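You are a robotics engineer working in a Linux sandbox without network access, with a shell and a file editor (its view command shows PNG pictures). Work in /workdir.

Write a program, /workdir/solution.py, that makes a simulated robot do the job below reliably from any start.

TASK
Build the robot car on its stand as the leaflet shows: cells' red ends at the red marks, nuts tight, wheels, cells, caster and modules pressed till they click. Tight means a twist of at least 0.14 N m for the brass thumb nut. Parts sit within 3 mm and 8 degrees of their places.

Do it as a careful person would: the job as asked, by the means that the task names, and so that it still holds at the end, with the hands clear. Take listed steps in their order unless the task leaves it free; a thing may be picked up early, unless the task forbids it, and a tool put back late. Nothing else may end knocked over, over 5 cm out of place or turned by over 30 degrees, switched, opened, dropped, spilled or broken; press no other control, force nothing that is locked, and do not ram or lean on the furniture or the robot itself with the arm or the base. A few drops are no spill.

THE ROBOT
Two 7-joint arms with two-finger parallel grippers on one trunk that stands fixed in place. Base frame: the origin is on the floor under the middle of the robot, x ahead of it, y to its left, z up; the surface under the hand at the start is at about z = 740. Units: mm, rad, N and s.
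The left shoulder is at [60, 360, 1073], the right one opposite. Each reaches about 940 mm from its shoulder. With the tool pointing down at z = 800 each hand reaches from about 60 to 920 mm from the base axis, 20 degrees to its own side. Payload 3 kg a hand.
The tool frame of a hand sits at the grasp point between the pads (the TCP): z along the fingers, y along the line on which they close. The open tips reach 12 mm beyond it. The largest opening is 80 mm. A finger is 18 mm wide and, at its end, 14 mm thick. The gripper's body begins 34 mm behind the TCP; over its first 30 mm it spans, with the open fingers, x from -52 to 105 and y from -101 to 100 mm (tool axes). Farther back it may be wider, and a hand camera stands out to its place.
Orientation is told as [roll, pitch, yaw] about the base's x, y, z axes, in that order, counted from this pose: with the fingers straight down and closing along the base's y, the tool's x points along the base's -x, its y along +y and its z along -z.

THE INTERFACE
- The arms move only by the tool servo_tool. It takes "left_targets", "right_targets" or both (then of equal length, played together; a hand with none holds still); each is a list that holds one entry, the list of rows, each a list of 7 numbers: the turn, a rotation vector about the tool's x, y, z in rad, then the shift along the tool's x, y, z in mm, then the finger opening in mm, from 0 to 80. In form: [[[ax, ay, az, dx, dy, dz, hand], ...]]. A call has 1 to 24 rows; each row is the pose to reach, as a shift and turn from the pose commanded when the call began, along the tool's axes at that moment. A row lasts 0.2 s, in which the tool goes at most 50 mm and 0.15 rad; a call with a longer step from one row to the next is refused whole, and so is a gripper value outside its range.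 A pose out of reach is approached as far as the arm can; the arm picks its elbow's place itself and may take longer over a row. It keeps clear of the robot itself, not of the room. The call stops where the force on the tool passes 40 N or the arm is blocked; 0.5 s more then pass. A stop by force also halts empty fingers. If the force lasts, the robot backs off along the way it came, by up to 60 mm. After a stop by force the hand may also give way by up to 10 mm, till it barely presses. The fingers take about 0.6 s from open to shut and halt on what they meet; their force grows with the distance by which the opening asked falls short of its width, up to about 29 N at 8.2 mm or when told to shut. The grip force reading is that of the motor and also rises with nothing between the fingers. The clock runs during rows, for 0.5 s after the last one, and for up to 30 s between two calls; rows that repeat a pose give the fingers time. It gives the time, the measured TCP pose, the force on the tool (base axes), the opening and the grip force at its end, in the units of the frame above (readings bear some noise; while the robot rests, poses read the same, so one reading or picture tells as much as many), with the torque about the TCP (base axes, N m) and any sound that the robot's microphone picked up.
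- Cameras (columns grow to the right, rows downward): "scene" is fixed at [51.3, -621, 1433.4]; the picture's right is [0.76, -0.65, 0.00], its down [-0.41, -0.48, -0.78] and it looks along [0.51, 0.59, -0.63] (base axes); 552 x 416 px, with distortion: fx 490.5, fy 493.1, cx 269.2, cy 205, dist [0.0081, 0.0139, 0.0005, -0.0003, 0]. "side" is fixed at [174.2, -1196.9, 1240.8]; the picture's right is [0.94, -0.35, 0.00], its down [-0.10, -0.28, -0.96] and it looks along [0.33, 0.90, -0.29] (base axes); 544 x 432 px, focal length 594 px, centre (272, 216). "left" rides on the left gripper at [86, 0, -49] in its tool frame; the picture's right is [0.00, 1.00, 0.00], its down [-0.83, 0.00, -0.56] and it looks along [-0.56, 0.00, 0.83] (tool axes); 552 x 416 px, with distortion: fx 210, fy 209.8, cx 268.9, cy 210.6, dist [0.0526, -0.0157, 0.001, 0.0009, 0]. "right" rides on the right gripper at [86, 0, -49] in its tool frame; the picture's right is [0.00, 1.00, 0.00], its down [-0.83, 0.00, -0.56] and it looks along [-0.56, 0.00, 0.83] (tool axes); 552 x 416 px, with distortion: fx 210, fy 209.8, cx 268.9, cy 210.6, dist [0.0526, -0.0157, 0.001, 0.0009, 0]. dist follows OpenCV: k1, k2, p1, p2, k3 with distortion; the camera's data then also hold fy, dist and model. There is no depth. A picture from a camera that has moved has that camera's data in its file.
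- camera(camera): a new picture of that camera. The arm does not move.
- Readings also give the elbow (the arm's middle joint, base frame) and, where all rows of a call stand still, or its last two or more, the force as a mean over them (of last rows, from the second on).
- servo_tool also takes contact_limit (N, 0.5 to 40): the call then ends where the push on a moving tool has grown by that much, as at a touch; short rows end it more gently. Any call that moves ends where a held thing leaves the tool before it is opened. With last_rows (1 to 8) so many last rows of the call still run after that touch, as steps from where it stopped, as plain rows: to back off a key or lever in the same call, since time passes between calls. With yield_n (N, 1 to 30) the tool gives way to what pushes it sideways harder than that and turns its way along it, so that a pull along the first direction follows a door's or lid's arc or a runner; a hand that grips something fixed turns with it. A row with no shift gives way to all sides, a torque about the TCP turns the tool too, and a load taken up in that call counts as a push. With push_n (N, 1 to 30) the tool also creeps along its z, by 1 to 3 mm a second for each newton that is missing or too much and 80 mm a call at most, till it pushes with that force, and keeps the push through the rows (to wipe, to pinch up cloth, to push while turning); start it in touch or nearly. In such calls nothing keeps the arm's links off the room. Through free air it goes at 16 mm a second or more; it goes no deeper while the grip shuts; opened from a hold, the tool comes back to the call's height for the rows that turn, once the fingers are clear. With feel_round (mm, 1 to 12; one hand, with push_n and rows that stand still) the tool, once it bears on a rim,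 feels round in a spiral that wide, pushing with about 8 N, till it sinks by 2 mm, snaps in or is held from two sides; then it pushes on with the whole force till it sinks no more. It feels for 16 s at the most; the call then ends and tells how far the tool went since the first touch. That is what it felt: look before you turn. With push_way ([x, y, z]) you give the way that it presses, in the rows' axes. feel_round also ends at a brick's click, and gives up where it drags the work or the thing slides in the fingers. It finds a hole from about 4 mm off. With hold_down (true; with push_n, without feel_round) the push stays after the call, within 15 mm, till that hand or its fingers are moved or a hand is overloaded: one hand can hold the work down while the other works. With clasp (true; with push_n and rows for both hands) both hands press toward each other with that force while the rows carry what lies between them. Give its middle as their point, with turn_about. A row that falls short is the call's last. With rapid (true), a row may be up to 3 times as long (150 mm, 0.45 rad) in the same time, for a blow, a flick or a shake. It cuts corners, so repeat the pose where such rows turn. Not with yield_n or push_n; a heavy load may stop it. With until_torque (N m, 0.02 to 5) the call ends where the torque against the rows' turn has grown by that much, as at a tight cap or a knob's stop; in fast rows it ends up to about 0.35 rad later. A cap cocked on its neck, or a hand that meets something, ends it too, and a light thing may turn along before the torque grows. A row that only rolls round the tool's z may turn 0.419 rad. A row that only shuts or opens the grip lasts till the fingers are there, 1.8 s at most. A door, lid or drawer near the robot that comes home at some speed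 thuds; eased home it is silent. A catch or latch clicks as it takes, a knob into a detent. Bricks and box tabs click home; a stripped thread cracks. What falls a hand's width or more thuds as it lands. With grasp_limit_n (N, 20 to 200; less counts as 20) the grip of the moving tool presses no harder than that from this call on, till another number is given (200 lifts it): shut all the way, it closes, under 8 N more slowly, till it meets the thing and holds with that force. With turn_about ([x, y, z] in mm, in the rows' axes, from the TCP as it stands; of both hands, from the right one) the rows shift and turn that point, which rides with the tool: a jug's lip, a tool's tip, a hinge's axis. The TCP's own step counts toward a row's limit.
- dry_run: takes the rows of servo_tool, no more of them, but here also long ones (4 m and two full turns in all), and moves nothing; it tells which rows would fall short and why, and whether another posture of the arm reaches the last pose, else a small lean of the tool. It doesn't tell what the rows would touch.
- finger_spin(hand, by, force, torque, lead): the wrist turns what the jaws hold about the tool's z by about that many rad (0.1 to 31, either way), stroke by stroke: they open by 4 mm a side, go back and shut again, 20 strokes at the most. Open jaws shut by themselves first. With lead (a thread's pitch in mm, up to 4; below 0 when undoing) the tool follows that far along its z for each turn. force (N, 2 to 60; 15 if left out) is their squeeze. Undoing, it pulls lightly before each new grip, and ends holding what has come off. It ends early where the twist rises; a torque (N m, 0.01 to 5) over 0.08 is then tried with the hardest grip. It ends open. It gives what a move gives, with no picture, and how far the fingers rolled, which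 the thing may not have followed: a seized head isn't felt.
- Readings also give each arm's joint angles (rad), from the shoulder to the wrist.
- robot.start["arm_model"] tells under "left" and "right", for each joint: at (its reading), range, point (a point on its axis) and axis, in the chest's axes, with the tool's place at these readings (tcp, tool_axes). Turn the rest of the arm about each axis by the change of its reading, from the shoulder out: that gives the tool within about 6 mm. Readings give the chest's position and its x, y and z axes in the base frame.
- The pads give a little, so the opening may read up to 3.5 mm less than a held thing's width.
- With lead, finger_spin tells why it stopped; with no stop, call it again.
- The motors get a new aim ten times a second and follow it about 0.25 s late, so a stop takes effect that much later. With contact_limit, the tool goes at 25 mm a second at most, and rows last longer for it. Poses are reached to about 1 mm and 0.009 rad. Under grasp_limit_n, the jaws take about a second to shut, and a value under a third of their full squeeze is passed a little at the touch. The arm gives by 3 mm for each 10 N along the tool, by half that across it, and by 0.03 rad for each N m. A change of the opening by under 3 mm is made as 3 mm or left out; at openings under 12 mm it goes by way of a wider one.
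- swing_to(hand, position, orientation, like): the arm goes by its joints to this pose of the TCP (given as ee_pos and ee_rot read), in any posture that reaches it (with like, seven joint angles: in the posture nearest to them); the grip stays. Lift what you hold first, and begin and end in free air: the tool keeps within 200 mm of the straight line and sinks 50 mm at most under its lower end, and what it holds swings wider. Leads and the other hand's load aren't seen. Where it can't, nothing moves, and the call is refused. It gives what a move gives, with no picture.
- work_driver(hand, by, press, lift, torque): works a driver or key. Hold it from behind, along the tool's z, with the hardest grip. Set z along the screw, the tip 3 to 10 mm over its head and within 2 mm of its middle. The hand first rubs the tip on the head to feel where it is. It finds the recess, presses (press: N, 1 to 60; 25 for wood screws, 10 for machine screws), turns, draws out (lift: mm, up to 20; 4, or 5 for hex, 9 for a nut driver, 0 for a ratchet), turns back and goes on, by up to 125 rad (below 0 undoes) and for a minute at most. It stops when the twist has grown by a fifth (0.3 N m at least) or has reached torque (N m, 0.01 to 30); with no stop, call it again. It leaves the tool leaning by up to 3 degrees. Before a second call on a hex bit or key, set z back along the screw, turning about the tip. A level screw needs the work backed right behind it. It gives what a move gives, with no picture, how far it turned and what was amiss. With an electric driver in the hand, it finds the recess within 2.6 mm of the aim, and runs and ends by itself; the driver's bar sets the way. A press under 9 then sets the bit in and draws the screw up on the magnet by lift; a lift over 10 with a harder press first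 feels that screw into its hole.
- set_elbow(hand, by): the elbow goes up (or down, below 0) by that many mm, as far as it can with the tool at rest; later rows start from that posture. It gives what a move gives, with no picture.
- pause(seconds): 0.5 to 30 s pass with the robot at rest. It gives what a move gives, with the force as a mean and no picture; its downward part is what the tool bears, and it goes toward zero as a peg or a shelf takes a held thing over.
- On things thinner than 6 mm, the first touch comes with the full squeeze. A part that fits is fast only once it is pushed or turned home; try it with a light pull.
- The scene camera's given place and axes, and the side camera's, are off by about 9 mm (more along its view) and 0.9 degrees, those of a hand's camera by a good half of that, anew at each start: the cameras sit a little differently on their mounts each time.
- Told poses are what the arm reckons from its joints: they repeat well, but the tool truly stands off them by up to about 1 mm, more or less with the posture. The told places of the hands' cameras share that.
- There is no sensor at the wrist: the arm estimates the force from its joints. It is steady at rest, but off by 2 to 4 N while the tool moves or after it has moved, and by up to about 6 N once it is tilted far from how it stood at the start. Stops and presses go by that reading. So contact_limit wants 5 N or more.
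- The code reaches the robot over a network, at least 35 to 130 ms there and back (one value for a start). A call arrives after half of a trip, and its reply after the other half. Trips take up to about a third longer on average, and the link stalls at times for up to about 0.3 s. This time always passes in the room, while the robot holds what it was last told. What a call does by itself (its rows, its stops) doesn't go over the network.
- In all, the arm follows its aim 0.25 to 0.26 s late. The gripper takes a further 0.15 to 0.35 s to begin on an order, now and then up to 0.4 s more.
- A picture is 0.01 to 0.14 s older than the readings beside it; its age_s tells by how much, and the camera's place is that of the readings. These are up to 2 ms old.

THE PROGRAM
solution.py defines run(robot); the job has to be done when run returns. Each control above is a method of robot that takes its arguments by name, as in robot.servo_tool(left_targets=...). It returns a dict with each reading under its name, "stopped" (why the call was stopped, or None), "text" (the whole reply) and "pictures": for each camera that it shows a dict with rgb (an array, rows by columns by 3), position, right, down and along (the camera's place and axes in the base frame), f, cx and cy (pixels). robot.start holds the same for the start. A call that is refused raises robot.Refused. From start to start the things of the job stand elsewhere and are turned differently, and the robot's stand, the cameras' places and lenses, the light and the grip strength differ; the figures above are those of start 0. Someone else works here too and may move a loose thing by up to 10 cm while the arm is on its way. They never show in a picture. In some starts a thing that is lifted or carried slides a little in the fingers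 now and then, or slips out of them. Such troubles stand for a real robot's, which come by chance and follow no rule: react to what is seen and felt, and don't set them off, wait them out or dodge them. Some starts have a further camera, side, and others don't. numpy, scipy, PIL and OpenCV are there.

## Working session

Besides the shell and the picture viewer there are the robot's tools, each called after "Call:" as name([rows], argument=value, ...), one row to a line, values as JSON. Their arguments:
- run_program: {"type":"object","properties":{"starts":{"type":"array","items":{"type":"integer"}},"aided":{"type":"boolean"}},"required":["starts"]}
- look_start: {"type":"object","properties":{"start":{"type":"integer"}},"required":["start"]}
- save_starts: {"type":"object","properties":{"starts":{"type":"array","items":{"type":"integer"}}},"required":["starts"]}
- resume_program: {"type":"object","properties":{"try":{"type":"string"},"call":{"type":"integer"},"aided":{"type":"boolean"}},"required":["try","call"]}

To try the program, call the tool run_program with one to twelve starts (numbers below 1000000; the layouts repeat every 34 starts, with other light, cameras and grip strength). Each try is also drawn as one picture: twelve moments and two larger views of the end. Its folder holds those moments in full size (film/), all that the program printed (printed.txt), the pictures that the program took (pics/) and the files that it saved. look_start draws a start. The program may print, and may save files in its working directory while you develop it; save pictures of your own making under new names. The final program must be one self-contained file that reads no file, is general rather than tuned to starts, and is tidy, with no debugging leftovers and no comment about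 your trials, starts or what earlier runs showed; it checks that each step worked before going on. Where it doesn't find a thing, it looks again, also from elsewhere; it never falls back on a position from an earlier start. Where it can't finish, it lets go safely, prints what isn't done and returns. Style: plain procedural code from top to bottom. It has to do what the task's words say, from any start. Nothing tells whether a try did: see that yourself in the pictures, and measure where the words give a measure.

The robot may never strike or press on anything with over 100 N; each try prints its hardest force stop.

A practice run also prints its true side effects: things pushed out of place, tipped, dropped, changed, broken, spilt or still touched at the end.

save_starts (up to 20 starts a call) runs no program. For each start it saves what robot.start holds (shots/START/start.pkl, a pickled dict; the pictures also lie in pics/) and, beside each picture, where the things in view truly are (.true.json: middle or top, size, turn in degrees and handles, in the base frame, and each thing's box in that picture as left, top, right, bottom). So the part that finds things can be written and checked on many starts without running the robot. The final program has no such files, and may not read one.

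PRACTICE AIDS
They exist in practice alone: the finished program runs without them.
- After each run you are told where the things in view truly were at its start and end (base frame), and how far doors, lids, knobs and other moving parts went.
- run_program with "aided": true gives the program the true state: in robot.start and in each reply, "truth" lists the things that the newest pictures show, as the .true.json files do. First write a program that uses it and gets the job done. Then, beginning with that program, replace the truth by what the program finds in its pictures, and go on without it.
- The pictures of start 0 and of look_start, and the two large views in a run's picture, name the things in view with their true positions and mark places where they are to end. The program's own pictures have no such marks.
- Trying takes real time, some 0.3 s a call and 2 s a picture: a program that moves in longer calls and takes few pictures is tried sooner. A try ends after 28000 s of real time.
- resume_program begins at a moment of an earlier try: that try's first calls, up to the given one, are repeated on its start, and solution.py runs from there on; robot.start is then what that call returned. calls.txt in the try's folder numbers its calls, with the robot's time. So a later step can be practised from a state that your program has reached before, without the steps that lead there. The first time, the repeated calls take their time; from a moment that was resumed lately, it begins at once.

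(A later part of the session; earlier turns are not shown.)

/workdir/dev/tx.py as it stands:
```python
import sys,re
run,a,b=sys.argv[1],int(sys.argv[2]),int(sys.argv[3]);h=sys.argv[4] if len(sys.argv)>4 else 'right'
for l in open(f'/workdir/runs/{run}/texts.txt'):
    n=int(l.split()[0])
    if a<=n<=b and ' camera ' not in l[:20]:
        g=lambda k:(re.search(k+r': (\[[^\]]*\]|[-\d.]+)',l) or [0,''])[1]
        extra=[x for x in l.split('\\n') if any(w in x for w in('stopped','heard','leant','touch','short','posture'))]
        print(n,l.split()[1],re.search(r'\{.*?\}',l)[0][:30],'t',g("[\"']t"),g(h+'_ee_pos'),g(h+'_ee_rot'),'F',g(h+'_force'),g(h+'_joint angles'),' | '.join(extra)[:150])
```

Call:
run_program(starts=[61,65,70,71,72,73,74,75,76,77,78,79])

```text
start 61: the program ran to its end; ended at 1414 s after 794 calls; force stops 2, the hardest at 40 N; side effects: none; picture: runs/028_start61/film.png
truly, at the start (base frame, mm): gear motor middle [479.0, 291.0, 751.0], turned -36.0 degrees; gear motor middle [677.0, -295.0, 751.0], turned 0.0 degrees; upper deck middle [716.0, 131.0, 762.0], turned -90.0 degrees; lithium cell middle [593.0, 274.0, 753.0], turned 82.0 degrees; lithium cell middle [527.0, 168.0, 749.0], turned 84.0 degrees; ball caster middle [764.0, 300.0, 754.0], turned 57.0 degrees; car wheel middle [583.0, 387.0, 750.0], turned -146.0 degrees; car wheel middle [729.0, -183.0, 750.0], turned -59.0 degrees; brass thumb nut middle [801.0, -168.0, 747.0], turned 94.0 degrees; brass thumb nut middle [790.0, -289.0, 747.0], turned -109.0 degrees; car controller middle [934.0, -442.0, 747.0], turned 69.0 degrees; steering servo middle [725.0, -363.0, 747.0], turned 127.0 degrees; headlamp middle [440.0, -403.0, 746.0], turned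 -154.0 degrees; headlamp middle [564.0, -356.0, 746.0], turned -118.0 degrees; car buzzer middle [782.0, -403.0, 747.0], turned -83.0 degrees; radio module middle [775.0, -451.0, 744.0], turned -57.0 degrees
truly, at the end (base frame, mm): gear motor middle [687.0, -23.0, 778.0], turned 0.0 degrees; gear motor middle [688.0, -116.0, 778.0], turned 0.0 degrees; upper deck middle [651.0, -70.0, 794.0], turned -90.0 degrees; lithium cell middle [682.0, -82.0, 777.0], turned -89.0 degrees; lithium cell middle [682.0, -57.0, 776.0], turned -89.0 degrees; ball caster middle [588.0, -70.0, 767.0], turned -150.0 degrees; car wheel middle [709.0, -134.0, 777.0], turned -177.0 degrees; car wheel middle [708.0, -5.0, 777.0], turned 3.0 degrees; brass thumb nut middle [625.0, -70.0, 801.0], turned -134.0 degrees; brass thumb nut middle [725.0, -70.0, 801.0], turned -42.0 degrees; car controller middle [934.0, -442.0, 747.0], turned 69.0 degrees; steering servo middle [596.0, -70.0, 811.0], turned -90.0 degrees; headlamp middle [440.0, -403.0, 746.0], turned -154.0 degrees; headlamp middle [564.0, -356.0, 746.0], turned -118.0 degrees; car buzzer middle [782.0, -403.0, 747.0], turned -83.0 degrees; radio module middle [775.0, -451.0, 744.0], turned -57.0 degrees
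Stopped: the controller can't be fitted. Parts not fitted: controller, radio, buzzer, left lamp, right lamp, driver, sonar.

start 65: the program ran to its end; ended at 2270 s after 1291 calls; force stops 0; side effects: none; picture: runs/028_start65/film.png
truly, at the start (base frame, mm): gear motor middle [623.0, 337.0, 751.0], turned -34.0 degrees; gear motor middle [653.0, -278.0, 751.0], turned 17.0 degrees; upper deck middle [682.0, 114.0, 762.0], turned -107.0 degrees; lithium cell middle [743.0, 220.0, 755.0], turned 149.0 degrees; lithium cell middle [431.0, 188.0, 749.0], turned 153.0 degrees; ball caster middle [795.0, 213.0, 760.0], turned -135.0 degrees; car wheel middle [669.0, 454.0, 750.0], turned 157.0 degrees; car wheel middle [680.0, -160.0, 750.0], turned 117.0 degrees; brass thumb nut middle [772.0, -116.0, 747.0], turned -162.0 degrees; brass thumb nut middle [776.0, -174.0, 747.0], turned -52.0 degrees; car controller middle [533.0, -465.0, 747.0], turned -81.0 degrees; steering servo middle [743.0, -354.0, 747.0], turned 60.0 degrees; headlamp middle [748.0, -482.0, 746.0], turned 152.0 degrees; headlamp middle [440.0, -394.0, 746.0], turned 12.0 degrees; car buzzer middle [671.0, -493.0, 747.0], turned -12.0 degrees; radio module middle [728.0, -421.0, 744.0], turned 45.0 degrees
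truly, at the end (base frame, mm): gear motor middle [689.0, -24.0, 778.0], turned 0.0 degrees; gear motor middle [688.0, -117.0, 778.0], turned 0.0 degrees; upper deck middle [652.0, -70.0, 794.0], turned -90.0 degrees; lithium cell middle [683.0, -58.0, 776.0], turned -90.0 degrees; lithium cell middle [683.0, -83.0, 777.0], turned -90.0 degrees; ball caster middle [589.0, -70.0, 767.0], turned 58.0 degrees; car wheel middle [709.0, -135.0, 777.0], turned 0.0 degrees; car wheel middle [710.0, -6.0, 777.0], turned -174.0 degrees; brass thumb nut middle [626.0, -70.0, 801.0], turned -165.0 degrees; brass thumb nut middle [726.0, -71.0, 801.0], turned 118.0 degrees; car controller middle [676.0, -71.0, 801.0], turned -91.0 degrees; steering servo middle [597.0, -70.0, 811.0], turned -90.0 degrees; headlamp middle [574.0, -90.0, 805.0], turned -90.0 degrees; headlamp middle [574.0, -50.0, 805.0], turned -90.0 degrees; car buzzer middle [673.0, -111.0, 804.0], turned 89.0 degrees; radio module middle [674.0, -31.0, 811.0], turned 89.0 degrees
The car is built.

start 70: the program ran to its end; ended at 2096 s after 1255 calls; force stops 0; side effects: none; picture: runs/028_start70/film.png
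truly, at the start (base frame, mm): gear motor middle [610.0, 334.0, 751.0], turned 26.0 degrees; gear motor middle [480.0, -109.0, 751.0], turned 35.0 degrees; upper deck middle [632.0, 88.0, 762.0], turned -79.0 degrees; lithium cell middle [457.0, 287.0, 749.0], turned 42.0 degrees; lithium cell middle [585.0, 191.0, 757.0], turned 60.0 degrees; ball caster middle [634.0, 285.0, 754.0], turned 177.0 degrees; car wheel middle [577.0, 413.0, 750.0], turned 90.0 degrees; car wheel middle [690.0, -164.0, 750.0], turned -35.0 degrees; brass thumb nut middle [792.0, -142.0, 747.0], turned 122.0 degrees; brass thumb nut middle [777.0, -221.0, 747.0], turned -146.0 degrees; car controller middle [783.0, -64.0, 747.0], turned -15.0 degrees; steering servo middle [674.0, -460.0, 747.0], turned -22.0 degrees; headlamp middle [711.0, -261.0, 746.0], turned -100.0 degrees; headlamp middle [785.0, -296.0, 746.0], turned -43.0 degrees; car buzzer middle [542.0, -506.0, 747.0], turned -45.0 degrees; radio module middle [692.0, -388.0, 744.0], turned 115.0 degrees
truly, at the end (base frame, mm): gear motor middle [688.0, -23.0, 778.0], turned 0.0 degrees; gear motor middle [688.0, -117.0, 778.0], turned 0.0 degrees; upper deck middle [652.0, -70.0, 794.0], turned -90.0 degrees; lithium cell middle [683.0, -83.0, 776.0], turned -90.0 degrees; lithium cell middle [683.0, -57.0, 776.0], turned -90.0 degrees; ball caster middle [589.0, -70.0, 767.0], turned 89.0 degrees; car wheel middle [709.0, -135.0, 777.0], turned 7.0 degrees; car wheel middle [709.0, -5.0, 777.0], turned 0.0 degrees; brass thumb nut middle [626.0, -70.0, 801.0], turned -107.0 degrees; brass thumb nut middle [726.0, -70.0, 801.0], turned 46.0 degrees; car controller middle [676.0, -70.0, 801.0], turned -90.0 degrees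; steering servo middle [597.0, -70.0, 811.0], turned -90.0 degrees; headlamp middle [574.0, -50.0, 805.0], turned -90.0 degrees; headlamp middle [574.0, -90.0, 805.0], turned -90.0 degrees; car buzzer middle [673.0, -110.0, 804.0], turned 90.0 degrees; radio module middle [673.0, -30.0, 811.0], turned 90.0 degrees
The car is built.

start 71: the program ran to its end; ended at 2394 s after 1398 calls; force stops 0; side effects: none; picture: runs/028_start71/film.png
truly, at the start (base frame, mm): gear motor middle [539.0, 467.0, 751.0], turned -33.0 degrees; gear motor middle [669.0, -163.0, 751.0], turned -22.0 degrees; upper deck middle [676.0, 202.0, 762.0], turned -112.0 degrees; lithium cell middle [679.0, 316.0, 755.0], turned 78.0 degrees; lithium cell middle [453.0, 170.0, 749.0], turned 19.0 degrees; ball caster middle [757.0, 326.0, 760.0], turned -22.0 degrees; car wheel middle [708.0, 474.0, 750.0], turned 175.0 degrees; car wheel middle [681.0, -55.0, 750.0], turned 178.0 degrees; brass thumb nut middle [777.0, 36.0, 747.0], turned 32.0 degrees; brass thumb nut middle [800.0, -39.0, 747.0], turned 141.0 degrees; car controller middle [528.0, -61.0, 747.0], turned -90.0 degrees; steering servo middle [806.0, -259.0, 747.0], turned 53.0 degrees; headlamp middle [742.0, -53.0, 746.0], turned 6.0 degrees; headlamp middle [708.0, -267.0, 746.0], turned 60.0 degrees; car buzzer middle [676.0, -314.0, 747.0], turned -94.0 degrees; radio module middle [764.0, -133.0, 744.0], turned -71.0 degrees
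truly, at the end (base frame, mm): gear motor middle [687.0, -17.0, 778.0], turned 0.0 degrees; upper deck middle [651.0, 30.0, 794.0], turned -90.0 degrees; lithium cell middle [683.0, 17.0, 776.0], turned 90.0 degrees; lithium cell middle [683.0, 42.0, 777.0], turned -91.0 degrees; ball caster middle [589.0, 30.0, 767.0], turned -106.0 degrees; car wheel middle [708.0, -35.0, 777.0], turned -3.0 degrees; car wheel middle [709.0, 94.0, 777.0], turned -179.0 degrees; brass thumb nut middle [626.0, 30.0, 801.0], turned 177.0 degrees; brass thumb nut middle [726.0, 30.0, 801.0], turned 93.0 degrees; car controller middle [675.0, 30.0, 801.0], turned -90.0 degrees; steering servo middle [596.0, 30.0, 811.0], turned 91.0 degrees; headlamp middle [573.0, 50.0, 805.0], turned -91.0 degrees; headlamp middle [573.0, 10.0, 805.0], turned -90.0 degrees; car buzzer middle [672.0, -10.0, 804.0], turned 92.0 degrees; radio module middle [672.0, 70.0, 811.0], turned -90.0 degrees; motor shield middle [669.0, 30.0, 814.0], turned -90.0 degrees
The car is built.

start 72: the program ran to its end; ended at 2072 s after 1173 calls; force stops 0; side effects: none; picture: runs/028_start72/film.png
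truly, at the start (base frame, mm): gear motor middle [643.0, 350.0, 751.0], turned -2.0 degrees; gear motor middle [568.0, -222.0, 751.0], turned -17.0 degrees; upper deck middle [557.0, 136.0, 762.0], turned -99.0 degrees; lithium cell middle [533.0, 270.0, 755.0], turned -99.0 degrees; lithium cell middle [526.0, 226.0, 755.0], turned -99.0 degrees; ball caster middle [629.0, 296.0, 754.0], turned 89.0 degrees; car wheel middle [787.0, 328.0, 750.0], turned 98.0 degrees; car wheel middle [680.0, -173.0, 750.0], turned -107.0 degrees; brass thumb nut middle [786.0, -98.0, 747.0], turned -94.0 degrees; brass thumb nut middle [811.0, -255.0, 747.0], turned 130.0 degrees; car controller middle [471.0, -145.0, 747.0], turned 124.0 degrees; steering servo middle [708.0, -300.0, 747.0], turned 58.0 degrees; headlamp middle [606.0, -463.0, 746.0], turned 24.0 degrees; headlamp middle [796.0, -305.0, 746.0], turned 176.0 degrees; car buzzer middle [646.0, -377.0, 747.0], turned -127.0 degrees; radio module middle [842.0, -376.0, 744.0], turned 65.0 degrees
truly, at the end (base frame, mm): gear motor middle [688.0, -24.0, 778.0], turned 0.0 degrees; gear motor middle [688.0, -117.0, 778.0], turned 0.0 degrees; upper deck middle [652.0, -71.0, 794.0], turned -90.0 degrees; lithium cell middle [683.0, -83.0, 776.0], turned -89.0 degrees; lithium cell middle [683.0, -58.0, 776.0], turned -90.0 degrees; ball caster middle [589.0, -70.0, 767.0], turned -60.0 degrees; car wheel middle [709.0, -135.0, 777.0], turned -1.0 degrees; car wheel middle [709.0, -6.0, 777.0], turned 177.0 degrees; brass thumb nut middle [626.0, -70.0, 801.0], turned 69.0 degrees; brass thumb nut middle [726.0, -70.0, 801.0], turned -100.0 degrees; car controller middle [676.0, -71.0, 801.0], turned -90.0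 degrees; steering servo middle [597.0, -71.0, 811.0], turned -90.0 degrees; headlamp middle [574.0, -90.0, 805.0], turned -90.0 degrees; headlamp middle [574.0, -50.0, 805.0], turned -91.0 degrees; car buzzer middle [673.0, -111.0, 804.0], turned 89.0 degrees; radio module middle [673.0, -31.0, 811.0], turned 90.0 degrees
The car is built.

start 73: the program ran to its end; ended at 2037 s after 1173 calls; force stops 1, the hardest at 40 N; side effects: none; picture: runs/028_start73/film.png
truly, at the start (base frame, mm): gear motor middle [589.0, 326.0, 751.0], turned 17.0 degrees; gear motor middle [553.0, -253.0, 751.0], turned -3.0 degrees; upper deck middle [679.0, 96.0, 762.0], turned -92.0 degrees; lithium cell middle [506.0, 237.0, 749.0], turned 10.0 degrees; lithium cell middle [683.0, 180.0, 756.0], turned 107.0 degrees; ball caster middle [745.0, 204.0, 765.0], turned -92.0 degrees; car wheel middle [754.0, 384.0, 750.0], turned -170.0 degrees; car wheel middle [660.0, -264.0, 750.0], turned -124.0 degrees; brass thumb nut middle [695.0, -159.0, 747.0], turned 48.0 degrees; brass thumb nut middle [696.0, -390.0, 747.0], turned 152.0 degrees; car controller middle [358.0, -358.0, 747.0], turned -12.0 degrees; steering servo middle [431.0, -298.0, 747.0], turned -43.0 degrees; headlamp middle [577.0, -169.0, 746.0], turned 2.0 degrees; headlamp middle [486.0, -380.0, 746.0], turned -99.0 degrees; car buzzer middle [765.0, -417.0, 747.0], turned -174.0 degrees; radio module middle [785.0, -303.0, 744.0], turned -30.0 degrees
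truly, at the end (base frame, mm): gear motor middle [688.0, -23.0, 778.0], turned 0.0 degrees; gear motor middle [688.0, -117.0, 778.0], turned 0.0 degrees; upper deck middle [651.0, -70.0, 794.0], turned -91.0 degrees; lithium cell middle [683.0, -83.0, 776.0], turned -89.0 degrees; lithium cell middle [683.0, -57.0, 776.0], turned -91.0 degrees; ball caster middle [589.0, -69.0, 767.0], turned 7.0 degrees; car wheel middle [709.0, -135.0, 777.0], turned -166.0 degrees; car wheel middle [709.0, -6.0, 777.0], turned -179.0 degrees; brass thumb nut middle [626.0, -69.0, 801.0], turned -162.0 degrees; brass thumb nut middle [726.0, -70.0, 801.0], turned -97.0 degrees; car controller middle [675.0, -70.0, 801.0], turned -91.0 degrees; steering servo middle [596.0, -70.0, 811.0], turned -91.0 degrees; headlamp middle [573.0, -49.0, 805.0], turned -91.0 degrees; headlamp middle [573.0, -89.0, 805.0], turned -92.0 degrees; car buzzer middle [672.0, -110.0, 804.0], turned 90.0 degrees; radio module middle [673.0, -30.0, 811.0], turned 89.0 degrees
The car is built.

start 74: the program ran to its end; ended at 2192 s after 1332 calls; force stops 0; side effects: none; picture: runs/028_start74/film.png
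truly, at the start (base frame, mm): gear motor middle [524.0, 342.0, 751.0], turned -15.0 degrees; gear motor middle [618.0, -168.0, 751.0], turned 33.0 degrees; upper deck middle [647.0, 124.0, 762.0], turned -90.0 degrees; lithium cell middle [417.0, 243.0, 749.0], turned -150.0 degrees; lithium cell middle [632.0, 235.0, 756.0], turned -25.0 degrees; ball caster middle [709.0, 234.0, 765.0], turned -90.0 degrees; car wheel middle [847.0, 378.0, 750.0], turned 8.0 degrees; car wheel middle [713.0, -135.0, 750.0], turned -14.0 degrees; brass thumb nut middle [776.0, -204.0, 747.0], turned 115.0 degrees; brass thumb nut middle [787.0, -258.0, 747.0], turned 77.0 degrees; car controller middle [715.0, -375.0, 747.0], turned -83.0 degrees; steering servo middle [442.0, -8.0, 747.0], turned 11.0 degrees; headlamp middle [636.0, -382.0, 746.0], turned -103.0 degrees; headlamp middle [739.0, -281.0, 746.0], turned 66.0 degrees; car buzzer middle [875.0, -316.0, 747.0], turned 170.0 degrees; radio module middle [929.0, -309.0, 744.0], turned 59.0 degrees
truly, at the end (base frame, mm): gear motor middle [687.0, 26.0, 778.0], turned 0.0 degrees; gear motor middle [687.0, -67.0, 778.0], turned 0.0 degrees; upper deck middle [651.0, -20.0, 794.0], turned -91.0 degrees; lithium cell middle [682.0, -33.0, 776.0], turned -90.0 degrees; lithium cell middle [683.0, -8.0, 776.0], turned -90.0 degrees; ball caster middle [588.0, -20.0, 767.0], turned 14.0 degrees; car wheel middle [708.0, -85.0, 777.0], turned 26.0 degrees; car wheel middle [709.0, 44.0, 777.0], turned 2.0 degrees; brass thumb nut middle [625.0, -20.0, 801.0], turned -76.0 degrees; brass thumb nut middle [725.0, -21.0, 801.0], turned 175.0 degrees; car controller middle [675.0, -20.0, 801.0], turned -91.0 degrees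; steering servo middle [596.0, -20.0, 811.0], turned -91.0 degrees; headlamp middle [573.0, -40.0, 805.0], turned -90.0 degrees; headlamp middle [573.0, 0.0, 805.0], turned -91.0 degrees; car buzzer middle [672.0, -60.0, 804.0], turned -89.0 degrees; radio module middle [672.0, 20.0, 811.0], turned -90.0 degrees
The car is built.

start 75: the program ran to its end; ended at 2102 s after 1239 calls; force stops 0; side effects: none; picture: runs/028_start75/film.png
truly, at the start (base frame, mm): gear motor middle [644.0, 439.0, 751.0], turned -14.0 degrees; gear motor middle [602.0, -66.0, 751.0], turned -16.0 degrees; upper deck middle [666.0, 243.0, 762.0], turned -95.0 degrees; lithium cell middle [598.0, 358.0, 756.0], turned 39.0 degrees; lithium cell middle [456.0, 338.0, 749.0], turned 127.0 degrees; ball caster middle [710.0, 349.0, 760.0], turned -61.0 degrees; car wheel middle [540.0, 523.0, 750.0], turned -133.0 degrees; car wheel middle [689.0, -130.0, 750.0], turned -71.0 degrees; brass thumb nut middle [772.0, -11.0, 747.0], turned -119.0 degrees; brass thumb nut middle [800.0, -180.0, 747.0], turned -169.0 degrees; car controller middle [553.0, -256.0, 747.0], turned -47.0 degrees; steering servo middle [443.0, 5.0, 747.0], turned 175.0 degrees; headlamp middle [506.0, -371.0, 746.0], turned -150.0 degrees; headlamp middle [626.0, -295.0, 746.0], turned 104.0 degrees; car buzzer middle [743.0, -56.0, 747.0], turned -121.0 degrees; radio module middle [855.0, -282.0, 744.0], turned 65.0 degrees
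truly, at the end (base frame, mm): gear motor middle [688.0, 76.0, 778.0], turned 0.0 degrees; gear motor middle [688.0, -17.0, 778.0], turned 0.0 degrees; upper deck middle [652.0, 29.0, 794.0], turned -90.0 degrees; lithium cell middle [683.0, 42.0, 776.0], turned -90.0 degrees; lithium cell middle [683.0, 17.0, 776.0], turned -90.0 degrees; ball caster middle [589.0, 29.0, 767.0], turned -101.0 degrees; car wheel middle [709.0, -35.0, 777.0], turned -3.0 degrees; car wheel middle [709.0, 94.0, 777.0], turned 0.0 degrees; brass thumb nut middle [626.0, 29.0, 801.0], turned 33.0 degrees; brass thumb nut middle [726.0, 29.0, 801.0], turned -172.0 degrees; car controller middle [676.0, 29.0, 801.0], turned -90.0 degrees; steering servo middle [597.0, 30.0, 811.0], turned 90.0 degrees; headlamp middle [574.0, 10.0, 805.0], turned -90.0 degrees; headlamp middle [574.0, 50.0, 805.0], turned -91.0 degrees; car buzzer middle [673.0, -11.0, 804.0], turned -89.0 degrees; radio module middle [673.0, 69.0, 811.0], turned -90.0 degrees
The car is built.

start 76: the program ran to its end; ended at 1659 s after 927 calls; force stops 1, the hardest at 40 N; side effects: none; picture: runs/028_start76/film.png
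truly, at the start (base frame, mm): gear motor middle [657.0, 399.0, 751.0], turned 6.0 degrees; gear motor middle [561.0, -60.0, 751.0], turned 4.0 degrees; upper deck middle [628.0, 185.0, 762.0], turned -86.0 degrees; lithium cell middle [626.0, 370.0, 749.0], turned 86.0 degrees; lithium cell middle [578.0, 265.0, 755.0], turned -86.0 degrees; ball caster middle [645.0, 269.0, 760.0], turned 74.0 degrees; car wheel middle [683.0, 488.0, 750.0], turned -60.0 degrees; car wheel middle [725.0, -167.0, 750.0], turned -32.0 degrees; brass thumb nut middle [725.0, -233.0, 747.0], turned 179.0 degrees; brass thumb nut middle [818.0, -135.0, 747.0], turned -126.0 degrees; car controller middle [617.0, -436.0, 747.0], turned 52.0 degrees; steering servo middle [825.0, -349.0, 747.0], turned -178.0 degrees; headlamp middle [640.0, -257.0, 746.0], turned 129.0 degrees; headlamp middle [499.0, -336.0, 746.0], turned 113.0 degrees; car buzzer middle [840.0, -13.0, 747.0], turned -80.0 degrees; radio module middle [921.0, -342.0, 744.0], turned 58.0 degrees
truly, at the end (base frame, mm): gear motor middle [738.0, 27.0, 778.0], turned 0.0 degrees; gear motor middle [738.0, -66.0, 778.0], turned 0.0 degrees; upper deck middle [701.0, -20.0, 794.0], turned -90.0 degrees; lithium cell middle [732.0, -32.0, 776.0], turned -90.0 degrees; lithium cell middle [732.0, -7.0, 776.0], turned -90.0 degrees; ball caster middle [638.0, -20.0, 767.0], turned 107.0 degrees; car wheel middle [759.0, -84.0, 777.0], turned -179.0 degrees; car wheel middle [759.0, 45.0, 777.0], turned -4.0 degrees; brass thumb nut middle [775.0, -20.0, 801.0], turned -55.0 degrees; brass thumb nut middle [675.0, -20.0, 801.0], turned -163.0 degrees; car controller middle [725.0, -20.0, 801.0], turned -90.0 degrees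; steering servo middle [646.0, -20.0, 811.0], turned -89.0 degrees; headlamp middle [640.0, -257.0, 746.0], turned 129.0 degrees; headlamp middle [499.0, -336.0, 746.0], turned 113.0 degrees; car buzzer middle [845.0, -14.0, 747.0], turned -174.0 degrees; radio module middle [722.0, 20.0, 811.0], turned 90.0 degrees
Stopped: the buzzer can't be fitted. Parts not fitted: buzzer, left lamp, right lamp, driver, sonar.

start 77: the program ran to its end; ended at 2279 s after 1376 calls; force stops 0; side effects: none; picture: runs/028_start77/film.png
truly, at the start (base frame, mm): gear motor middle [569.0, 476.0, 751.0], turned 14.0 degrees; gear motor middle [702.0, -139.0, 751.0], turned -3.0 degrees; upper deck middle [658.0, 258.0, 762.0], turned -100.0 degrees; lithium cell middle [549.0, 434.0, 749.0], turned 125.0 degrees; lithium cell middle [692.0, 346.0, 755.0], turned -54.0 degrees; ball caster middle [745.0, 387.0, 760.0], turned 107.0 degrees; car wheel middle [721.0, 490.0, 750.0], turned 169.0 degrees; car wheel middle [733.0, -45.0, 750.0], turned 95.0 degrees; brass thumb nut middle [817.0, -8.0, 747.0], turned -119.0 degrees; brass thumb nut middle [834.0, -57.0, 747.0], turned -117.0 degrees; car controller middle [497.0, -120.0, 747.0], turned -164.0 degrees; steering servo middle [663.0, -61.0, 747.0], turned 140.0 degrees; headlamp middle [599.0, -152.0, 746.0], turned -148.0 degrees; headlamp middle [590.0, -220.0, 746.0], turned 79.0 degrees; car buzzer middle [670.0, -261.0, 747.0], turned -122.0 degrees; radio module middle [907.0, -177.0, 744.0], turned -80.0 degrees
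truly, at the end (base frame, mm): gear motor middle [738.0, 126.0, 778.0], turned 0.0 degrees; gear motor middle [738.0, 33.0, 778.0], turned 0.0 degrees; upper deck middle [702.0, 79.0, 794.0], turned -90.0 degrees; lithium cell middle [733.0, 67.0, 776.0], turned 90.0 degrees; lithium cell middle [733.0, 92.0, 776.0], turned 90.0 degrees; ball caster middle [639.0, 79.0, 767.0], turned -120.0 degrees; car wheel middle [759.0, 144.0, 777.0], turned 174.0 degrees; car wheel middle [759.0, 15.0, 777.0], turned 2.0 degrees; brass thumb nut middle [776.0, 79.0, 801.0], turned -127.0 degrees; brass thumb nut middle [676.0, 79.0, 801.0], turned -127.0 degrees; car controller middle [726.0, 79.0, 801.0], turned -90.0 degrees; steering servo middle [647.0, 79.0, 811.0], turned -90.0 degrees; headlamp middle [624.0, 99.0, 805.0], turned -91.0 degrees; headlamp middle [624.0, 59.0, 805.0], turned -90.0 degrees; car buzzer middle [723.0, 39.0, 804.0], turned -90.0 degrees; radio module middle [723.0, 119.0, 811.0], turned -90.0 degrees
The car is built.

start 78: the program ran to its end; ended at 1957 s after 1155 calls; force stops 0; side effects: none; picture: runs/028_start78/film.png
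truly, at the start (base frame, mm): gear motor middle [565.0, 379.0, 751.0], turned 14.0 degrees; gear motor middle [556.0, -150.0, 751.0], turned -25.0 degrees; upper deck middle [708.0, 162.0, 762.0], turned -86.0 degrees; lithium cell middle [496.0, 323.0, 749.0], turned -172.0 degrees; lithium cell middle [657.0, 242.0, 755.0], turned -86.0 degrees; ball caster middle [738.0, 295.0, 760.0], turned 117.0 degrees; car wheel middle [667.0, 498.0, 750.0], turned 78.0 degrees; car wheel middle [673.0, -164.0, 750.0], turned -105.0 degrees; brass thumb nut middle [786.0, -177.0, 747.0], turned -38.0 degrees; brass thumb nut middle [782.0, -323.0, 747.0], turned -138.0 degrees; car controller middle [588.0, -311.0, 747.0], turned 28.0 degrees; steering servo middle [420.0, -290.0, 747.0], turned 120.0 degrees; headlamp middle [764.0, -259.0, 746.0], turned -110.0 degrees; headlamp middle [390.0, -408.0, 746.0], turned 52.0 degrees; car buzzer middle [776.0, -101.0, 747.0], turned -62.0 degrees; radio module middle [824.0, -447.0, 744.0], turned 26.0 degrees
truly, at the end (base frame, mm): gear motor middle [687.0, 27.0, 778.0], turned 0.0 degrees; gear motor middle [687.0, -67.0, 778.0], turned 0.0 degrees; upper deck middle [652.0, -20.0, 794.0], turned -90.0 degrees; lithium cell middle [683.0, -33.0, 776.0], turned -90.0 degrees; lithium cell middle [683.0, -8.0, 776.0], turned -91.0 degrees; ball caster middle [589.0, -20.0, 767.0], turned 90.0 degrees; car wheel middle [708.0, -85.0, 777.0], turned 6.0 degrees; car wheel middle [708.0, 44.0, 777.0], turned 2.0 degrees; brass thumb nut middle [626.0, -20.0, 801.0], turned 108.0 degrees; brass thumb nut middle [726.0, -20.0, 801.0], turned -155.0 degrees; car controller middle [676.0, -20.0, 801.0], turned -90.0 degrees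; steering servo middle [597.0, -20.0, 811.0], turned 89.0 degrees; headlamp middle [574.0, 0.0, 805.0], turned -91.0 degrees; headlamp middle [574.0, -40.0, 805.0], turned -91.0 degrees; car buzzer middle [673.0, -60.0, 804.0], turned 89.0 degrees; radio module middle [673.0, 20.0, 811.0], turned -90.0 degrees
The car is built.

start 79: the program ran to its end; ended at 2394 s after 1396 calls; force stops 0; side effects: none; picture: runs/028_start79/film.png
truly, at the start (base frame, mm): gear motor middle [589.0, 349.0, 751.0], turned 7.0 degrees; gear motor middle [585.0, -223.0, 751.0], turned -7.0 degrees; upper deck middle [636.0, 95.0, 762.0], turned -107.0 degrees; lithium cell middle [599.0, 259.0, 755.0], turned -20.0 degrees; lithium cell middle [617.0, 188.0, 755.0], turned -107.0 degrees; ball caster middle [713.0, 219.0, 760.0], turned 59.0 degrees; car wheel middle [748.0, 392.0, 750.0], turned 23.0 degrees; car wheel middle [585.0, -339.0, 750.0], turned 171.0 degrees; brass thumb nut middle [713.0, -224.0, 747.0], turned -116.0 degrees; brass thumb nut middle [770.0, -224.0, 747.0], turned -63.0 degrees; car controller middle [477.0, -221.0, 747.0], turned 52.0 degrees; steering servo middle [836.0, -377.0, 747.0], turned 144.0 degrees; headlamp middle [775.0, -175.0, 746.0], turned -103.0 degrees; headlamp middle [660.0, -176.0, 746.0], turned -32.0 degrees; car buzzer middle [790.0, -32.0, 747.0], turned 60.0 degrees; radio module middle [894.0, -494.0, 744.0], turned -94.0 degrees
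truly, at the end (base frame, mm): gear motor middle [688.0, -24.0, 778.0], turned 0.0 degrees; gear motor middle [688.0, -117.0, 778.0], turned 0.0 degrees; upper deck middle [652.0, -70.0, 794.0], turned -91.0 degrees; lithium cell middle [683.0, -83.0, 776.0], turned 90.0 degrees; lithium cell middle [683.0, -58.0, 776.0], turned -89.0 degrees; ball caster middle [589.0, -70.0, 767.0], turned -123.0 degrees; car wheel middle [709.0, -135.0, 777.0], turned 7.0 degrees; car wheel middle [709.0, -6.0, 777.0], turned -20.0 degrees; brass thumb nut middle [626.0, -70.0, 801.0], turned -50.0 degrees; brass thumb nut middle [726.0, -70.0, 801.0], turned 40.0 degrees; car controller middle [676.0, -70.0, 801.0], turned -91.0 degrees; steering servo middle [597.0, -70.0, 811.0], turned 89.0 degrees; headlamp middle [574.0, -89.0, 805.0], turned -91.0 degrees; headlamp middle [574.0, -49.0, 805.0], turned -91.0 degrees; car buzzer middle [673.0, -110.0, 804.0], turned 89.0 degrees; radio module middle [673.0, -30.0, 811.0], turned 89.0 degrees
The car is built.
```

```bash
cd /workdir; awk '/=== controller/{f=1} f' runs/028_start61/log.txt | cut -c1-150 | head -50; echo ------; awk '$1>=32 && /=== caster/{exit} $1>=32' runs/028_start76/log.txt | cut -c1-150 | head -50; awk '/=== buzzer/{f=1} f' runs/028_start76/log.txt | cut -c1-150 | head -70
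```

```text
684 === controller t=1276 cpu=93 real=2212
684 PLAN set right  lean -46>-46 w 52.6 cost 10 (932.6 -441.4 740.0) (400.0 -75.0 740.0)
690 STOPPED swing_to stopped (right hand): the force on the tool passed its limit at 40 N (the readings are from after the stop); the commanded pose i
690 SETBACK the arm was stopped on its way
699 find controller 1.00
699 PLAN set right  lean -46>-46 w 52.6 cost 16 (934.3 -441.8 740.0) (400.0 -75.0 740.0)
700 SETBACK no clear way for the arm
708 find controller 0.99
708 PLAN set right ASKEW lean -46>-46 w 52.6 cost 13 (934.3 -441.9 740.0) (400.0 -75.0 740.0)
709 SETBACK no clear way for the arm
717 find controller 1.00
717 PLAN set right  lean -46>-46 w 52.6 cost 22 (934.4 -441.8 740.0) (400.0 -75.0 740.0)
718 SETBACK no clear way for the arm
726 find controller 1.00
726 PLAN set right ASKEW lean -46>-46 w 52.6 cost 19 (934.5 -441.7 740.0) (400.0 -75.0 740.0)
727 SETBACK no clear way for the arm
735 find controller 1.00
735 PLAN set right  lean -46>-46 w 52.6 cost 28 (934.3 -441.8 740.0) (400.0 -75.0 740.0)
736 SETBACK no clear way for the arm
744 find controller 0.99
744 PLAN set right ASKEW lean -46>-46 w 52.6 cost 25 (934.5 -441.5 740.0) (400.0 -75.0 740.0)
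745 SETBACK no clear way for the arm
753 find controller 1.00
753 PLAN set right  lean -46>-46 w 52.6 cost 34 (934.4 -441.9 740.0) (400.0 -75.0 740.0)
754 SETBACK no clear way for the arm
762 find controller 1.00
762 PLAN set right ASKEW lean -46>-46 w 52.6 cost 31 (934.3 -441.6 740.0) (400.0 -75.0 740.0)
763 SETBACK no clear way for the arm
771 find controller 0.99
771 PLAN set right  lean -46>-46 w 52.6 cost 40 (934.6 -441.7 740.0) (400.0 -75.0 740.0)
772 SETBACK no clear way for the arm
780 find controller 0.99
780 PLAN set right ASKEW lean -46>-46 w 52.6 cost 37 (934.5 -441.9 740.0) (400.0 -75.0 740.0)
781 SETBACK no clear way for the arm
789 find controller 0.99
789 PLAN set right  lean -46>-46 w 52.6 cost 46 (934.4 -441.9 740.0) (400.0 -75.0 740.0)
790 SETBACK no clear way for the arm
790 === end t=1407 cpu=113 real=2386
793 END t=1414 cpu=113 real=2394
------
41 find buzzer 0.88
41 found [0.6 -0.3 0.4 | -0.2 1.3 0.0]
43 there 0.31 0.54
43 hover [0.7 -0.5 0.3 | -0.3 1.5 0.1]
43 show 2
46 down [-0.4 -0.1 -0.2 | -0.0 -0.2 0.2] (-1.2 0.4 0.6)
47 shut 0.00 19 [-0.3 -0.1 -0.1 | -0.0 -0.2 0.2] (0.2 1.1 0.4)
48 SETBACK the fingers did not take it as planned
56 find buzzer 0.87
56 PLAN set left ASKEW lean 25>25 w 19 cost 24 (836.3 11.2 746.9) (419.2 6.5 746.9)
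67 find buzzer 1.01
67 found [-0.3 -0.1 0.1 | -0.0 -0.3 0.1]
69 there 0.27 0.51
69 hover [-0.3 -0.3 0.2 | 0.1 -0.5 0.0]
69 show 3
72 down [0.6 -0.2 0.2 | -0.4 0.0 -0.2] (-0.7 -0.7 1.6)
73 shut 5.90 19 [-1.5 -1.2 -2.3 | -0.3 -0.2 -0.3] (0.8 0.8 6.5)
74 SETBACK the fingers did not take it as planned
83 find buzzer 0.84
83 PLAN set left ASKEW lean 31>31 w 19 cost 23 (842.0 1.1 746.9) (418.2 -9.0 746.9)
91 find buzzer 0.91
91 found [-0.2 0.1 0.4 | -0.0 0.3 -0.2]
93 there 0.88 1.00
93 hover [-0.4 0.3 0.5 | -0.0 0.3 -0.3]
93 show 4
96 down [-0.3 -0.7 -0.3 | -0.1 -0.1 -0.0] (2.4 1.3 1.1)
97 shut 5.90 19 [-1.8 -0.8 -1.4 | -0.1 -0.1 -0.0] (-0.9 0.2 3.8)
98 SETBACK the fingers did not take it as planned
106 find buzzer 0.89
106 PLAN set right ASKEW lean 21>21 w 13.6 cost 18 (842.5 -10.5 746.9) (410.2 -8.2 746.9)
117 find buzzer 0.80
117 found [0.4 -0.1 -0.1 | -0.1 0.1 -0.1]
119 there 0.88 1.00
119 hover [0.6 -0.4 -0.1 | -0.3 -0.3 -0.1]
119 show 5
122 down [-0.9 0.2 0.1 | 0.0 -0.0 0.2] (0.4 0.9 0.3)
123 STOPPED servo_tool stopped in row 3 (right hand): the force on the tool passed its limit at 40 N (the readings are from after the stop); the comma
123 shut 0.00 13.60 [-2.0 0.1 -2.2 | 0.0 -0.0 0.2] (0.4 0.2 0.8)
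124 SETBACK the fingers did not take it as planned
133 find buzzer 0.99
133 PLAN set left ASKEW lean 28>28 w 19 cost 29 (853.4 -8.0 746.9) (408.6 -7.1 746.9)
144 find buzzer 0.75
144 found [-0.7 0.3 0.3 | -0.1 1.0 -0.1]
146 there 0.82 1.00
146 hover [-0.7 0.3 0.4 | -0.2 1.1 -0.1]
146 show 6
149 down [0.3 0.2 -0.5 | 0.2 -0.1 -0.0] (0.0 -0.1 2.1)
150 shut 0.00 19 [-3.2 1.8 -4.7 | -0.0 -0.5 0.0] (0.0 3.1 7.2)
151 SETBACK the fingers did not take it as planned
910 === buzzer t=1629 cpu=123 real=2928
918 find buzzer 0.90
918 NO PLAN
924 find buzzer 0.90
924 === end t=1648 cpu=132 real=2960
927 END t=1658 cpu=132 real=2971
```

```bash
cd /workdir; grep -c "leant on" runs/028_*/texts.txt | grep -v ":0"; grep "STOPPED\|SETBACK\|REFUSED\|ASKEW [0-9]\|NO PLAN" runs/028_start{65,70,71,72,73,74,75,77,78,79}/log.txt | grep -v "twist at\|left the tool" | cut -c15-130 | sed 's/.log.txt//'; for s in 61 73 76; do grep -n "passed its limit" runs/028_start$s/texts.txt | cut -c1-70; done
```

```text
65:313 STOPPED servo_tool stopped in row 7 (left hand): it sank and bears again, or is held from two sides; 
65:816 STOPPED servo_tool stopped in row 7 (left hand): it sank and bears again, or is held from two sides; 
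65:817 STOPPED servo_tool stopped in row 7 (left hand): it sank and bears again, or is held from two sides; 
70:45 SETBACK it lies otherwise than thought
70:141 SETBACK it lies otherwise than thought
70:691 STOPPED servo_tool stopped in row 7 (left hand): it sank and bears again, or is held from two sides; 
70:692 STOPPED servo_tool stopped in row 7 (left hand): it sank and bears again, or is held from two sides; 
70:995 SETBACK it has slid in the fingers
71:190 SETBACK it slipped out of the fingers
71:218 SETBACK it lies otherwise than thought
71:248 SETBACK it slipped out of the fingers
71:561 STOPPED servo_tool stopped in row 7 (left hand): it sank and bears again, or is held from two sides; 
71:593 SETBACK it slipped out of the fingers
71:679 SETBACK it slipped out of the fingers
71:947 SETBACK it slipped out of the fingers
71:983 SETBACK it slipped out of the fingers
72:1036 ASKEW 0.73 (1.2 0.1)
72:1053 SETBACK the car sat askew on its stand
73:241 SETBACK it has been moved
73:908 STOPPED servo_tool stopped in row 1 (right hand): the force on the tool passed its limit at 40 N (the
74:159 SETBACK the fingers did not take it as planned
74:181 SETBACK the fingers did not take it as planned
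74:1007 STOPPED servo_tool stopped in row 7 (left hand): it sank and bears again, or is held from two sides;
74:1153 REFUSED swing_to it found no way there; nothing moved
75:71 SETBACK it lies otherwise than thought
75:87 SETBACK it lies otherwise than thought
75:735 STOPPED servo_tool stopped in row 7 (left hand): it sank and bears again, or is held from two sides; 
75:736 STOPPED servo_tool stopped in row 7 (left hand): it sank and bears again, or is held from two sides; 
77:755 SETBACK it has been moved
77:783 SETBACK the fingers did not take it as planned
77:836 SETBACK it slipped out of the fingers
77:1171 STOPPED servo_tool stopped in row 7 (left hand): it sank and bears again, or is held from two sides;
77:1172 STOPPED servo_tool stopped in row 7 (left hand): it sank and bears again, or is held from two sides;
77:1269 SETBACK it slipped out of the fingers
78:41 SETBACK it lies otherwise than thought
78:609 REFUSED swing_to it found no way there; nothing moved
79:84 REFUSED swing_to it found no way there; nothing moved
79:106 STOPPED servo_tool stopped in row 7 (left hand): it sank and bears again, or is held from two sides; 
79:135 SETBACK it would not go in
79:167 SETBACK it lies otherwise than thought
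79:420 REFUSED swing_to it found no way there; nothing moved
79:863 SETBACK it slipped out of the fingers
79:1202 REFUSED swing_to it found no way there; nothing moved
367:367 servo_tool real=1.7 pics=[] {} "t: 537.2\nleft_ee_pos: [581.4,
690:690 swing_to real=2.7 pics=[] {'hand': 'right'} 't: 1290.9\nleft_e
908:908 servo_tool real=1.6 pics=[] {} "t: 1641.3\nleft_ee_pos: [329.7
123:123 servo_tool real=1.1 pics=[] {} "t: 208.5\nleft_ee_pos: [329.9,
```

```bash
cd /workdir; python dev/tx.py 028_start61 684 702 right | grep -v camera | cut -c1-230; sed -n 690p runs/028_start61/texts.txt | grep -o "stopped.*" | cut -c1-500; echo; awk '$1>=352 && $1<=380' runs/028_start61/log.txt | cut -c1-160; python dev/tx.py 028_start61 365 368 left | cut -c1-260; echo; awk '$1>=895 && $1<=915' runs/028_start73/log.txt | cut -c1-160;  python dev/tx.py 028_start73 905 909 right | cut -c1-260; ls runs/028_start61/ | grep world | tail -3; cat runs/028_start76/log.txt | sed -n 20,24p
```

```text
684 servo_tool {} t 1276.0 [329.9, -329.9, 1080.1] [0.002, -0.001, 0.002] F [-1.5, -0.6, 1.7] [0.047, -0.946, 0.056, 2.824, 0.049, 1.26, 0.063] 
685 servo_tool {} t 1277.7 [329.9, -329.9, 1080.1] [0.002, -0.001, 0.002] F [-1.6, -0.7, 1.6] [0.045, -0.946, 0.056, 2.824, 0.049, 1.26, 0.063] 
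686 swing_to {'hand': 'left'} t 1281.9 [329.9, -329.8, 1080.1] [0.0, -0.001, 0.002] F [0.0, 0.3, 1.6] [0.047, -0.946, 0.056, 2.824, 0.049, 1.26, 0.063] 
687 pause {'seconds': 0.5} t 1283.0 [329.9, -329.9, 1080.1] [0.002, -0.001, 0.002] F [0.0, 0.2, 1.4] [0.047, -0.946, 0.056, 2.824, 0.049, 1.26, 0.063] 
688 swing_to {'hand': 'right'} t 1285.3 [299.5, -375.2, 1082.5] [-0.712, 0.958, 0.459] F [-2.5, -1.4, -1.9] [-0.017, -0.607, 0.536, 2.719, -0.545, 1.716, -0.384] 
689 swing_to {'hand': 'right'} t 1288.3 [678.9, -607.6, 790.2] [0.009, 0.335, 0.899] F [-0.6, 1.2, 3.4] [-0.318, 0.815, 0.0, 1.583, -0.394, 0.913, -0.944] 
690 swing_to {'hand': 'right'} t 1290.9 [925.0, -464.9, 811.4] [-0.078, 0.745, 2.581] F [-1.9, -0.1, 3.0] [-0.129, 1.241, -0.024, 0.981, -0.771, 0.274, -2.059] stopped (right hand): the force on the tool passed its limit at 40 N (
691 servo_tool {'contact_limit': 15} t 1292.3 [924.7, -465.0, 824.5] [-0.077, 0.742, 2.581] F [1.0, 0.5, -1.2] [-0.133, 1.206, -0.016, 1.011, -0.77, 0.283, -2.068] 
692 servo_tool {} t 1293.6 [924.6, -465.1, 824.6] [-0.073, 0.742, 2.583] F [-0.8, -1.1, -1.4] [-0.131, 1.204, -0.017, 1.011, -0.771, 0.286, -2.066] 
693 swing_to {'hand': 'right'} t 1295.9 [767.5, -384.7, 1000.2] [-0.077, 0.747, 2.58] F [0.4, 0.2, 1.1] [0.133, 0.382, -0.222, 1.943, -1.002, 0.225, -1.733] 
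694 swing_to {'hand': 'right'} t 1297.9 [878.1, -409.7, 822.2] [0.0, 0.44, 2.616] F [-1.6, -0.4, 3.0] [0.047, 1.038, -0.131, 1.234, -0.216, 0.499, -2.443] 
695 pause {'seconds': 0.5} t 1298.9 [878.0, -409.8, 822.2] [0.002, 0.44, 2.616] F [-1.3, 0.0, 1.1] [0.047, 1.037, -0.133, 1.236, -0.218, 0.499, -2.442] 
697 servo_tool {} t 1300.4 [838.1, -479.4, 831.8] [0.0, 0.44, 2.616] F [-2.2, 0.1, -0.3] [-0.058, 0.902, -0.112, 1.468, -0.236, 0.379, -2.524] 
699 servo_tool {} t 1301.9 [877.8, -409.5, 822.6] [0.002, 0.44, 2.616] F [-1.8, 0.5, 0.2] [0.035, 1.035, -0.115, 1.234, -0.243, 0.503, -2.429] 
700 servo_tool {} t 1303.7 [877.8, -409.7, 822.5] [0.002, 0.44, 2.616] F [-1.8, 0.4, 0.1] [0.035, 1.037, -0.115, 1.234, -0.243, 0.501, -2.429] 
701 servo_tool {} t 1305.9 [877.8, -409.7, 822.5] [0.002, 0.44, 2.616] F [-2.0, 0.7, 0.3] [0.035, 1.037, -0.115, 1.234, -0.243, 0.501, -2.429] 
702 swing_to {'hand': 'right'} t 1307.0 [878.0, -409.4, 880.4] [0.0, 0.44, 2.616] F [-3.2, 0.9, 1.0] [0.028, 0.925, -0.098, 1.278, -0.248, 0.567, -2.447] 
stopped (right hand): the force on the tool passed its limit at 40 N (the readings are from after the stop); the commanded pose is now the measured one'

353 DONE left wheel
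353 === right wheel t=518 cpu=60 real=740
353 PLAN set left  lean 27>-63 w 57.7 cost 3 (582.1 387.0 740.0) (450.2 75.0 769.0)
361 find wheel 1.00
361 found [-0.1 0.0 0.4 | 0.1 -0.3 0.0]
363 there 0.96 1.00
363 hover [-0.1 0.1 0.4 | -0.3 -0.4 -0.0]
363 show 34
366 down [-0.0 -0.0 -0.0 | 0.0 -0.1 -0.0] (3.0 -1.1 0.9)
367 STOPPED servo_tool stopped in row 1 (left hand): the force on the tool passed its limit at 40 N (the readings are from after the stop); the commanded pose i
367 shut 67.20 57.70 [0.3 -0.2 0.0 | 0.3 -0.1 0.2] (2.6 -1.8 0.7)
368 SETBACK the fingers did not take it as planned
376 find wheel 1.05
376 PLAN set left  lean 27>-63 w 57.7 cost 3 (582.7 386.7 740.0) (450.2 75.0 769.0)
365 servo_tool {'contact_limit': 7} t 534.3 [581.6, 385.3, 759.6] [0.007, -0.478, 1.045] F [3.1, -1.5, 0.6] [0.838, 0.75, -0.721, 2.386, 0.035, 0.033, 1.306] 
366 servo_tool {'contact_limit': 7} t 536.0 [581.4, 385.4, 755.5] [0.007, -0.478, 1.045] F [3.0, -1.1, 0.9] [0.831, 0.761, -0.712, 2.381, 0.038, 0.028, 1.307] 
367 servo_tool {} t 537.2 [581.4, 385.1, 755.3] [0.005, -0.478, 1.04] F [2.6, -1.8, 0.7] [0.827, 0.761, -0.71, 2.382, 0.037, 0.021, 1.302] stopped in row 1 (left hand): the force on the tool passed its limit at 40 N (the readings are from after the stop); the 
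368 servo_tool {} t 538.8 [581.4, 385.1, 755.3] [0.005, -0.478, 1.04] F [2.5, -1.7, 1.1] [0.827, 0.761, -0.71, 2.382, 0.037, 0.021, 1.302] 

902 find lamp 0.94
902 found [-0.1 0.5 -1.1 | -0.8 -0.7 0.4]
904 there 0.84 1.00
904 hover [0.0 0.3 -1.0 | -0.9 -0.5 0.4]
904 show 87
907 down [0.0 -0.0 -0.9 | 0.2 -0.2 -0.1] (0.0 -0.5 0.1)
908 STOPPED servo_tool stopped in row 1 (right hand): the force on the tool passed its limit at 40 N (the readings are from after the stop); the commanded pose 
908 shut 16.60 17.30 [0.3 0.1 -1.0 | 0.1 -0.2 -0.1] (-0.5 2.3 -2.4)
910 first 0.62 [-0.0 0.1 1.6 | 0.1 -5.8 -0.1]
910 show 88
905 servo_tool {} t 1636.8 [577.9, -174.1, 770.3] [-0.002, -0.569, 1.766] F [0.7, 2.0, -0.5] [0.335, 0.592, -0.091, 2.1, 1.063, 0.726, -2.424] 
906 servo_tool {'contact_limit': 7} t 1638.4 [577.7, -173.7, 759.1] [-0.002, -0.578, 1.766] F [-0.3, 0.9, -1.8] [0.323, 0.621, -0.08, 2.084, 1.08, 0.723, -2.445] 
907 servo_tool {'contact_limit': 7} t 1640.2 [577.8, -174.4, 755.4] [-0.009, -0.578, 1.771] F [0.0, -0.5, 0.1] [0.318, 0.63, -0.075, 2.082, 1.093, 0.714, -2.463] 
908 servo_tool {} t 1641.3 [577.7, -174.7, 755.3] [-0.007, -0.578, 1.771] F [-0.5, 2.3, -2.4] [0.319, 0.63, -0.075, 2.082, 1.089, 0.717, -2.459] stopped in row 1 (right hand): the force on the tool passed its limit at 40 N (the readings are from after the stop
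909 servo_tool {} t 1642.4 [577.5, -174.6, 759.3] [-0.005, -0.577, 1.77] F [-0.2, 1.2, -2.9] [0.319, 0.62, -0.077, 2.087, 1.082, 0.719, -2.452] 
world_0615.pk
world_0684.pk
world_0790.pk
31 stock 1 lost: []
31 === prepare t=36 cpu=25 real=150
31 PLAN set right ASKEW lean 25>25 w 19 cost 25 (838.4 -3.3 746.9) (416.4 -9.4 746.9)
41 find buzzer 0.88
41 found [0.6 -0.3 0.4 | -0.2 1.3 0.0]
```

```bash
cd /workdir/dev; export OMP_NUM_THREADS=1; python sv.py 028_start76 2 3:2 4:2 5 6:2 -z 2 -m 45; python tx.py 028_start76 44 48 left | cut -c1-150;  python tx.py 028_start76 44 48 right | cut -c1-150; python tx.py 028_start76 120 124 right | cut -c1-150
```

```text
44 servo_tool {} t 83.0 [330.0, 330.0, 1080.0] [0.002, -0.002, 0.002] F [-0.7, -0.4, 0.7] [0.044, -0.946, 0.059, 2.824, 0.049, 1.262, 0.065] 
45 servo_tool {'contact_limit': 7} t 84.8 [330.0, 330.0, 1080.0] [0.002, -0.002, 0.002] F [-0.5, -0.3, 0.6] [0.044, -0.946, 0.059, 2.824, 0.049, 1.262
46 servo_tool {'contact_limit': 7} t 86.3 [330.0, 330.0, 1080.0] [0.002, -0.002, 0.002] F [-0.2, -0.7, 1.1] [0.044, -0.946, 0.059, 2.824, 0.049, 1.262
47 servo_tool {} t 88.3 [330.0, 330.0, 1080.1] [0.002, -0.002, 0.0] F [-0.1, -0.6, 1.1] [0.044, -0.946, 0.059, 2.824, 0.049, 1.262, 0.065] 
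48 servo_tool {} t 89.8 [330.0, 330.0, 1080.1] [0.002, -0.002, 0.0] F [-0.2, -0.6, 1.0] [0.044, -0.946, 0.059, 2.824, 0.049, 1.262, 0.065] 
44 servo_tool {} t 83.0 [841.1, -17.5, 781.3] [0.274, -0.342, 0.293] F [0.1, -0.2, 0.8] [0.367, 1.337, 0.037, 0.763, 0.328, 0.71, -0.185] 
45 servo_tool {'contact_limit': 7} t 84.8 [840.6, -14.9, 769.1] [0.272, -0.332, 0.293] F [-2.2, 0.5, 1.3] [0.372, 1.398, 0.033, 0.677, 0.318, 0.742, -
46 servo_tool {'contact_limit': 7} t 86.3 [840.3, -14.0, 765.8] [0.274, -0.34, 0.285] F [-1.2, 0.4, 0.6] [0.374, 1.395, 0.035, 0.695, 0.321, 0.716, -0
47 servo_tool {} t 88.3 [840.3, -14.0, 765.7] [0.274, -0.34, 0.285] F [0.2, 1.1, 0.4] [0.374, 1.395, 0.035, 0.695, 0.321, 0.716, -0.166] 
48 servo_tool {} t 89.8 [840.2, -14.0, 765.7] [0.274, -0.34, 0.285] F [0.1, 1.2, 0.5] [0.374, 1.395, 0.035, 0.695, 0.321, 0.716, -0.166] 
120 servo_tool {} t 203.9 [836.7, -24.8, 777.9] [0.148, -0.339, 0.575] F [0.2, -0.2, 0.3] [0.351, 1.342, 0.063, 0.742, 0.225, 0.773, -0.384] 
121 servo_tool {'contact_limit': 7} t 205.6 [835.7, -24.7, 765.6] [0.148, -0.339, 0.566] F [0.2, 1.8, 0.5] [0.353, 1.372, 0.061, 0.717, 0.225, 0.766, 
122 servo_tool {'contact_limit': 7} t 207.2 [836.0, -23.1, 762.0] [0.148, -0.339, 0.566] F [0.4, 0.9, 0.3] [0.356, 1.396, 0.061, 0.684, 0.222, 0.775, 
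123 servo_tool {} t 208.5 [836.5, -23.3, 764.5] [0.148, -0.339, 0.566] F [0.4, 0.2, 0.8] [0.354, 1.391, 0.061, 0.688, 0.222, 0.777, -0.37] stopped in 
124 servo_tool {} t 210.1 [836.5, -23.3, 764.5] [0.148, -0.339, 0.566] F [0.4, 0.2, -0.5] [0.354, 1.391, 0.061, 0.686, 0.222, 0.777, -0.37] 
```

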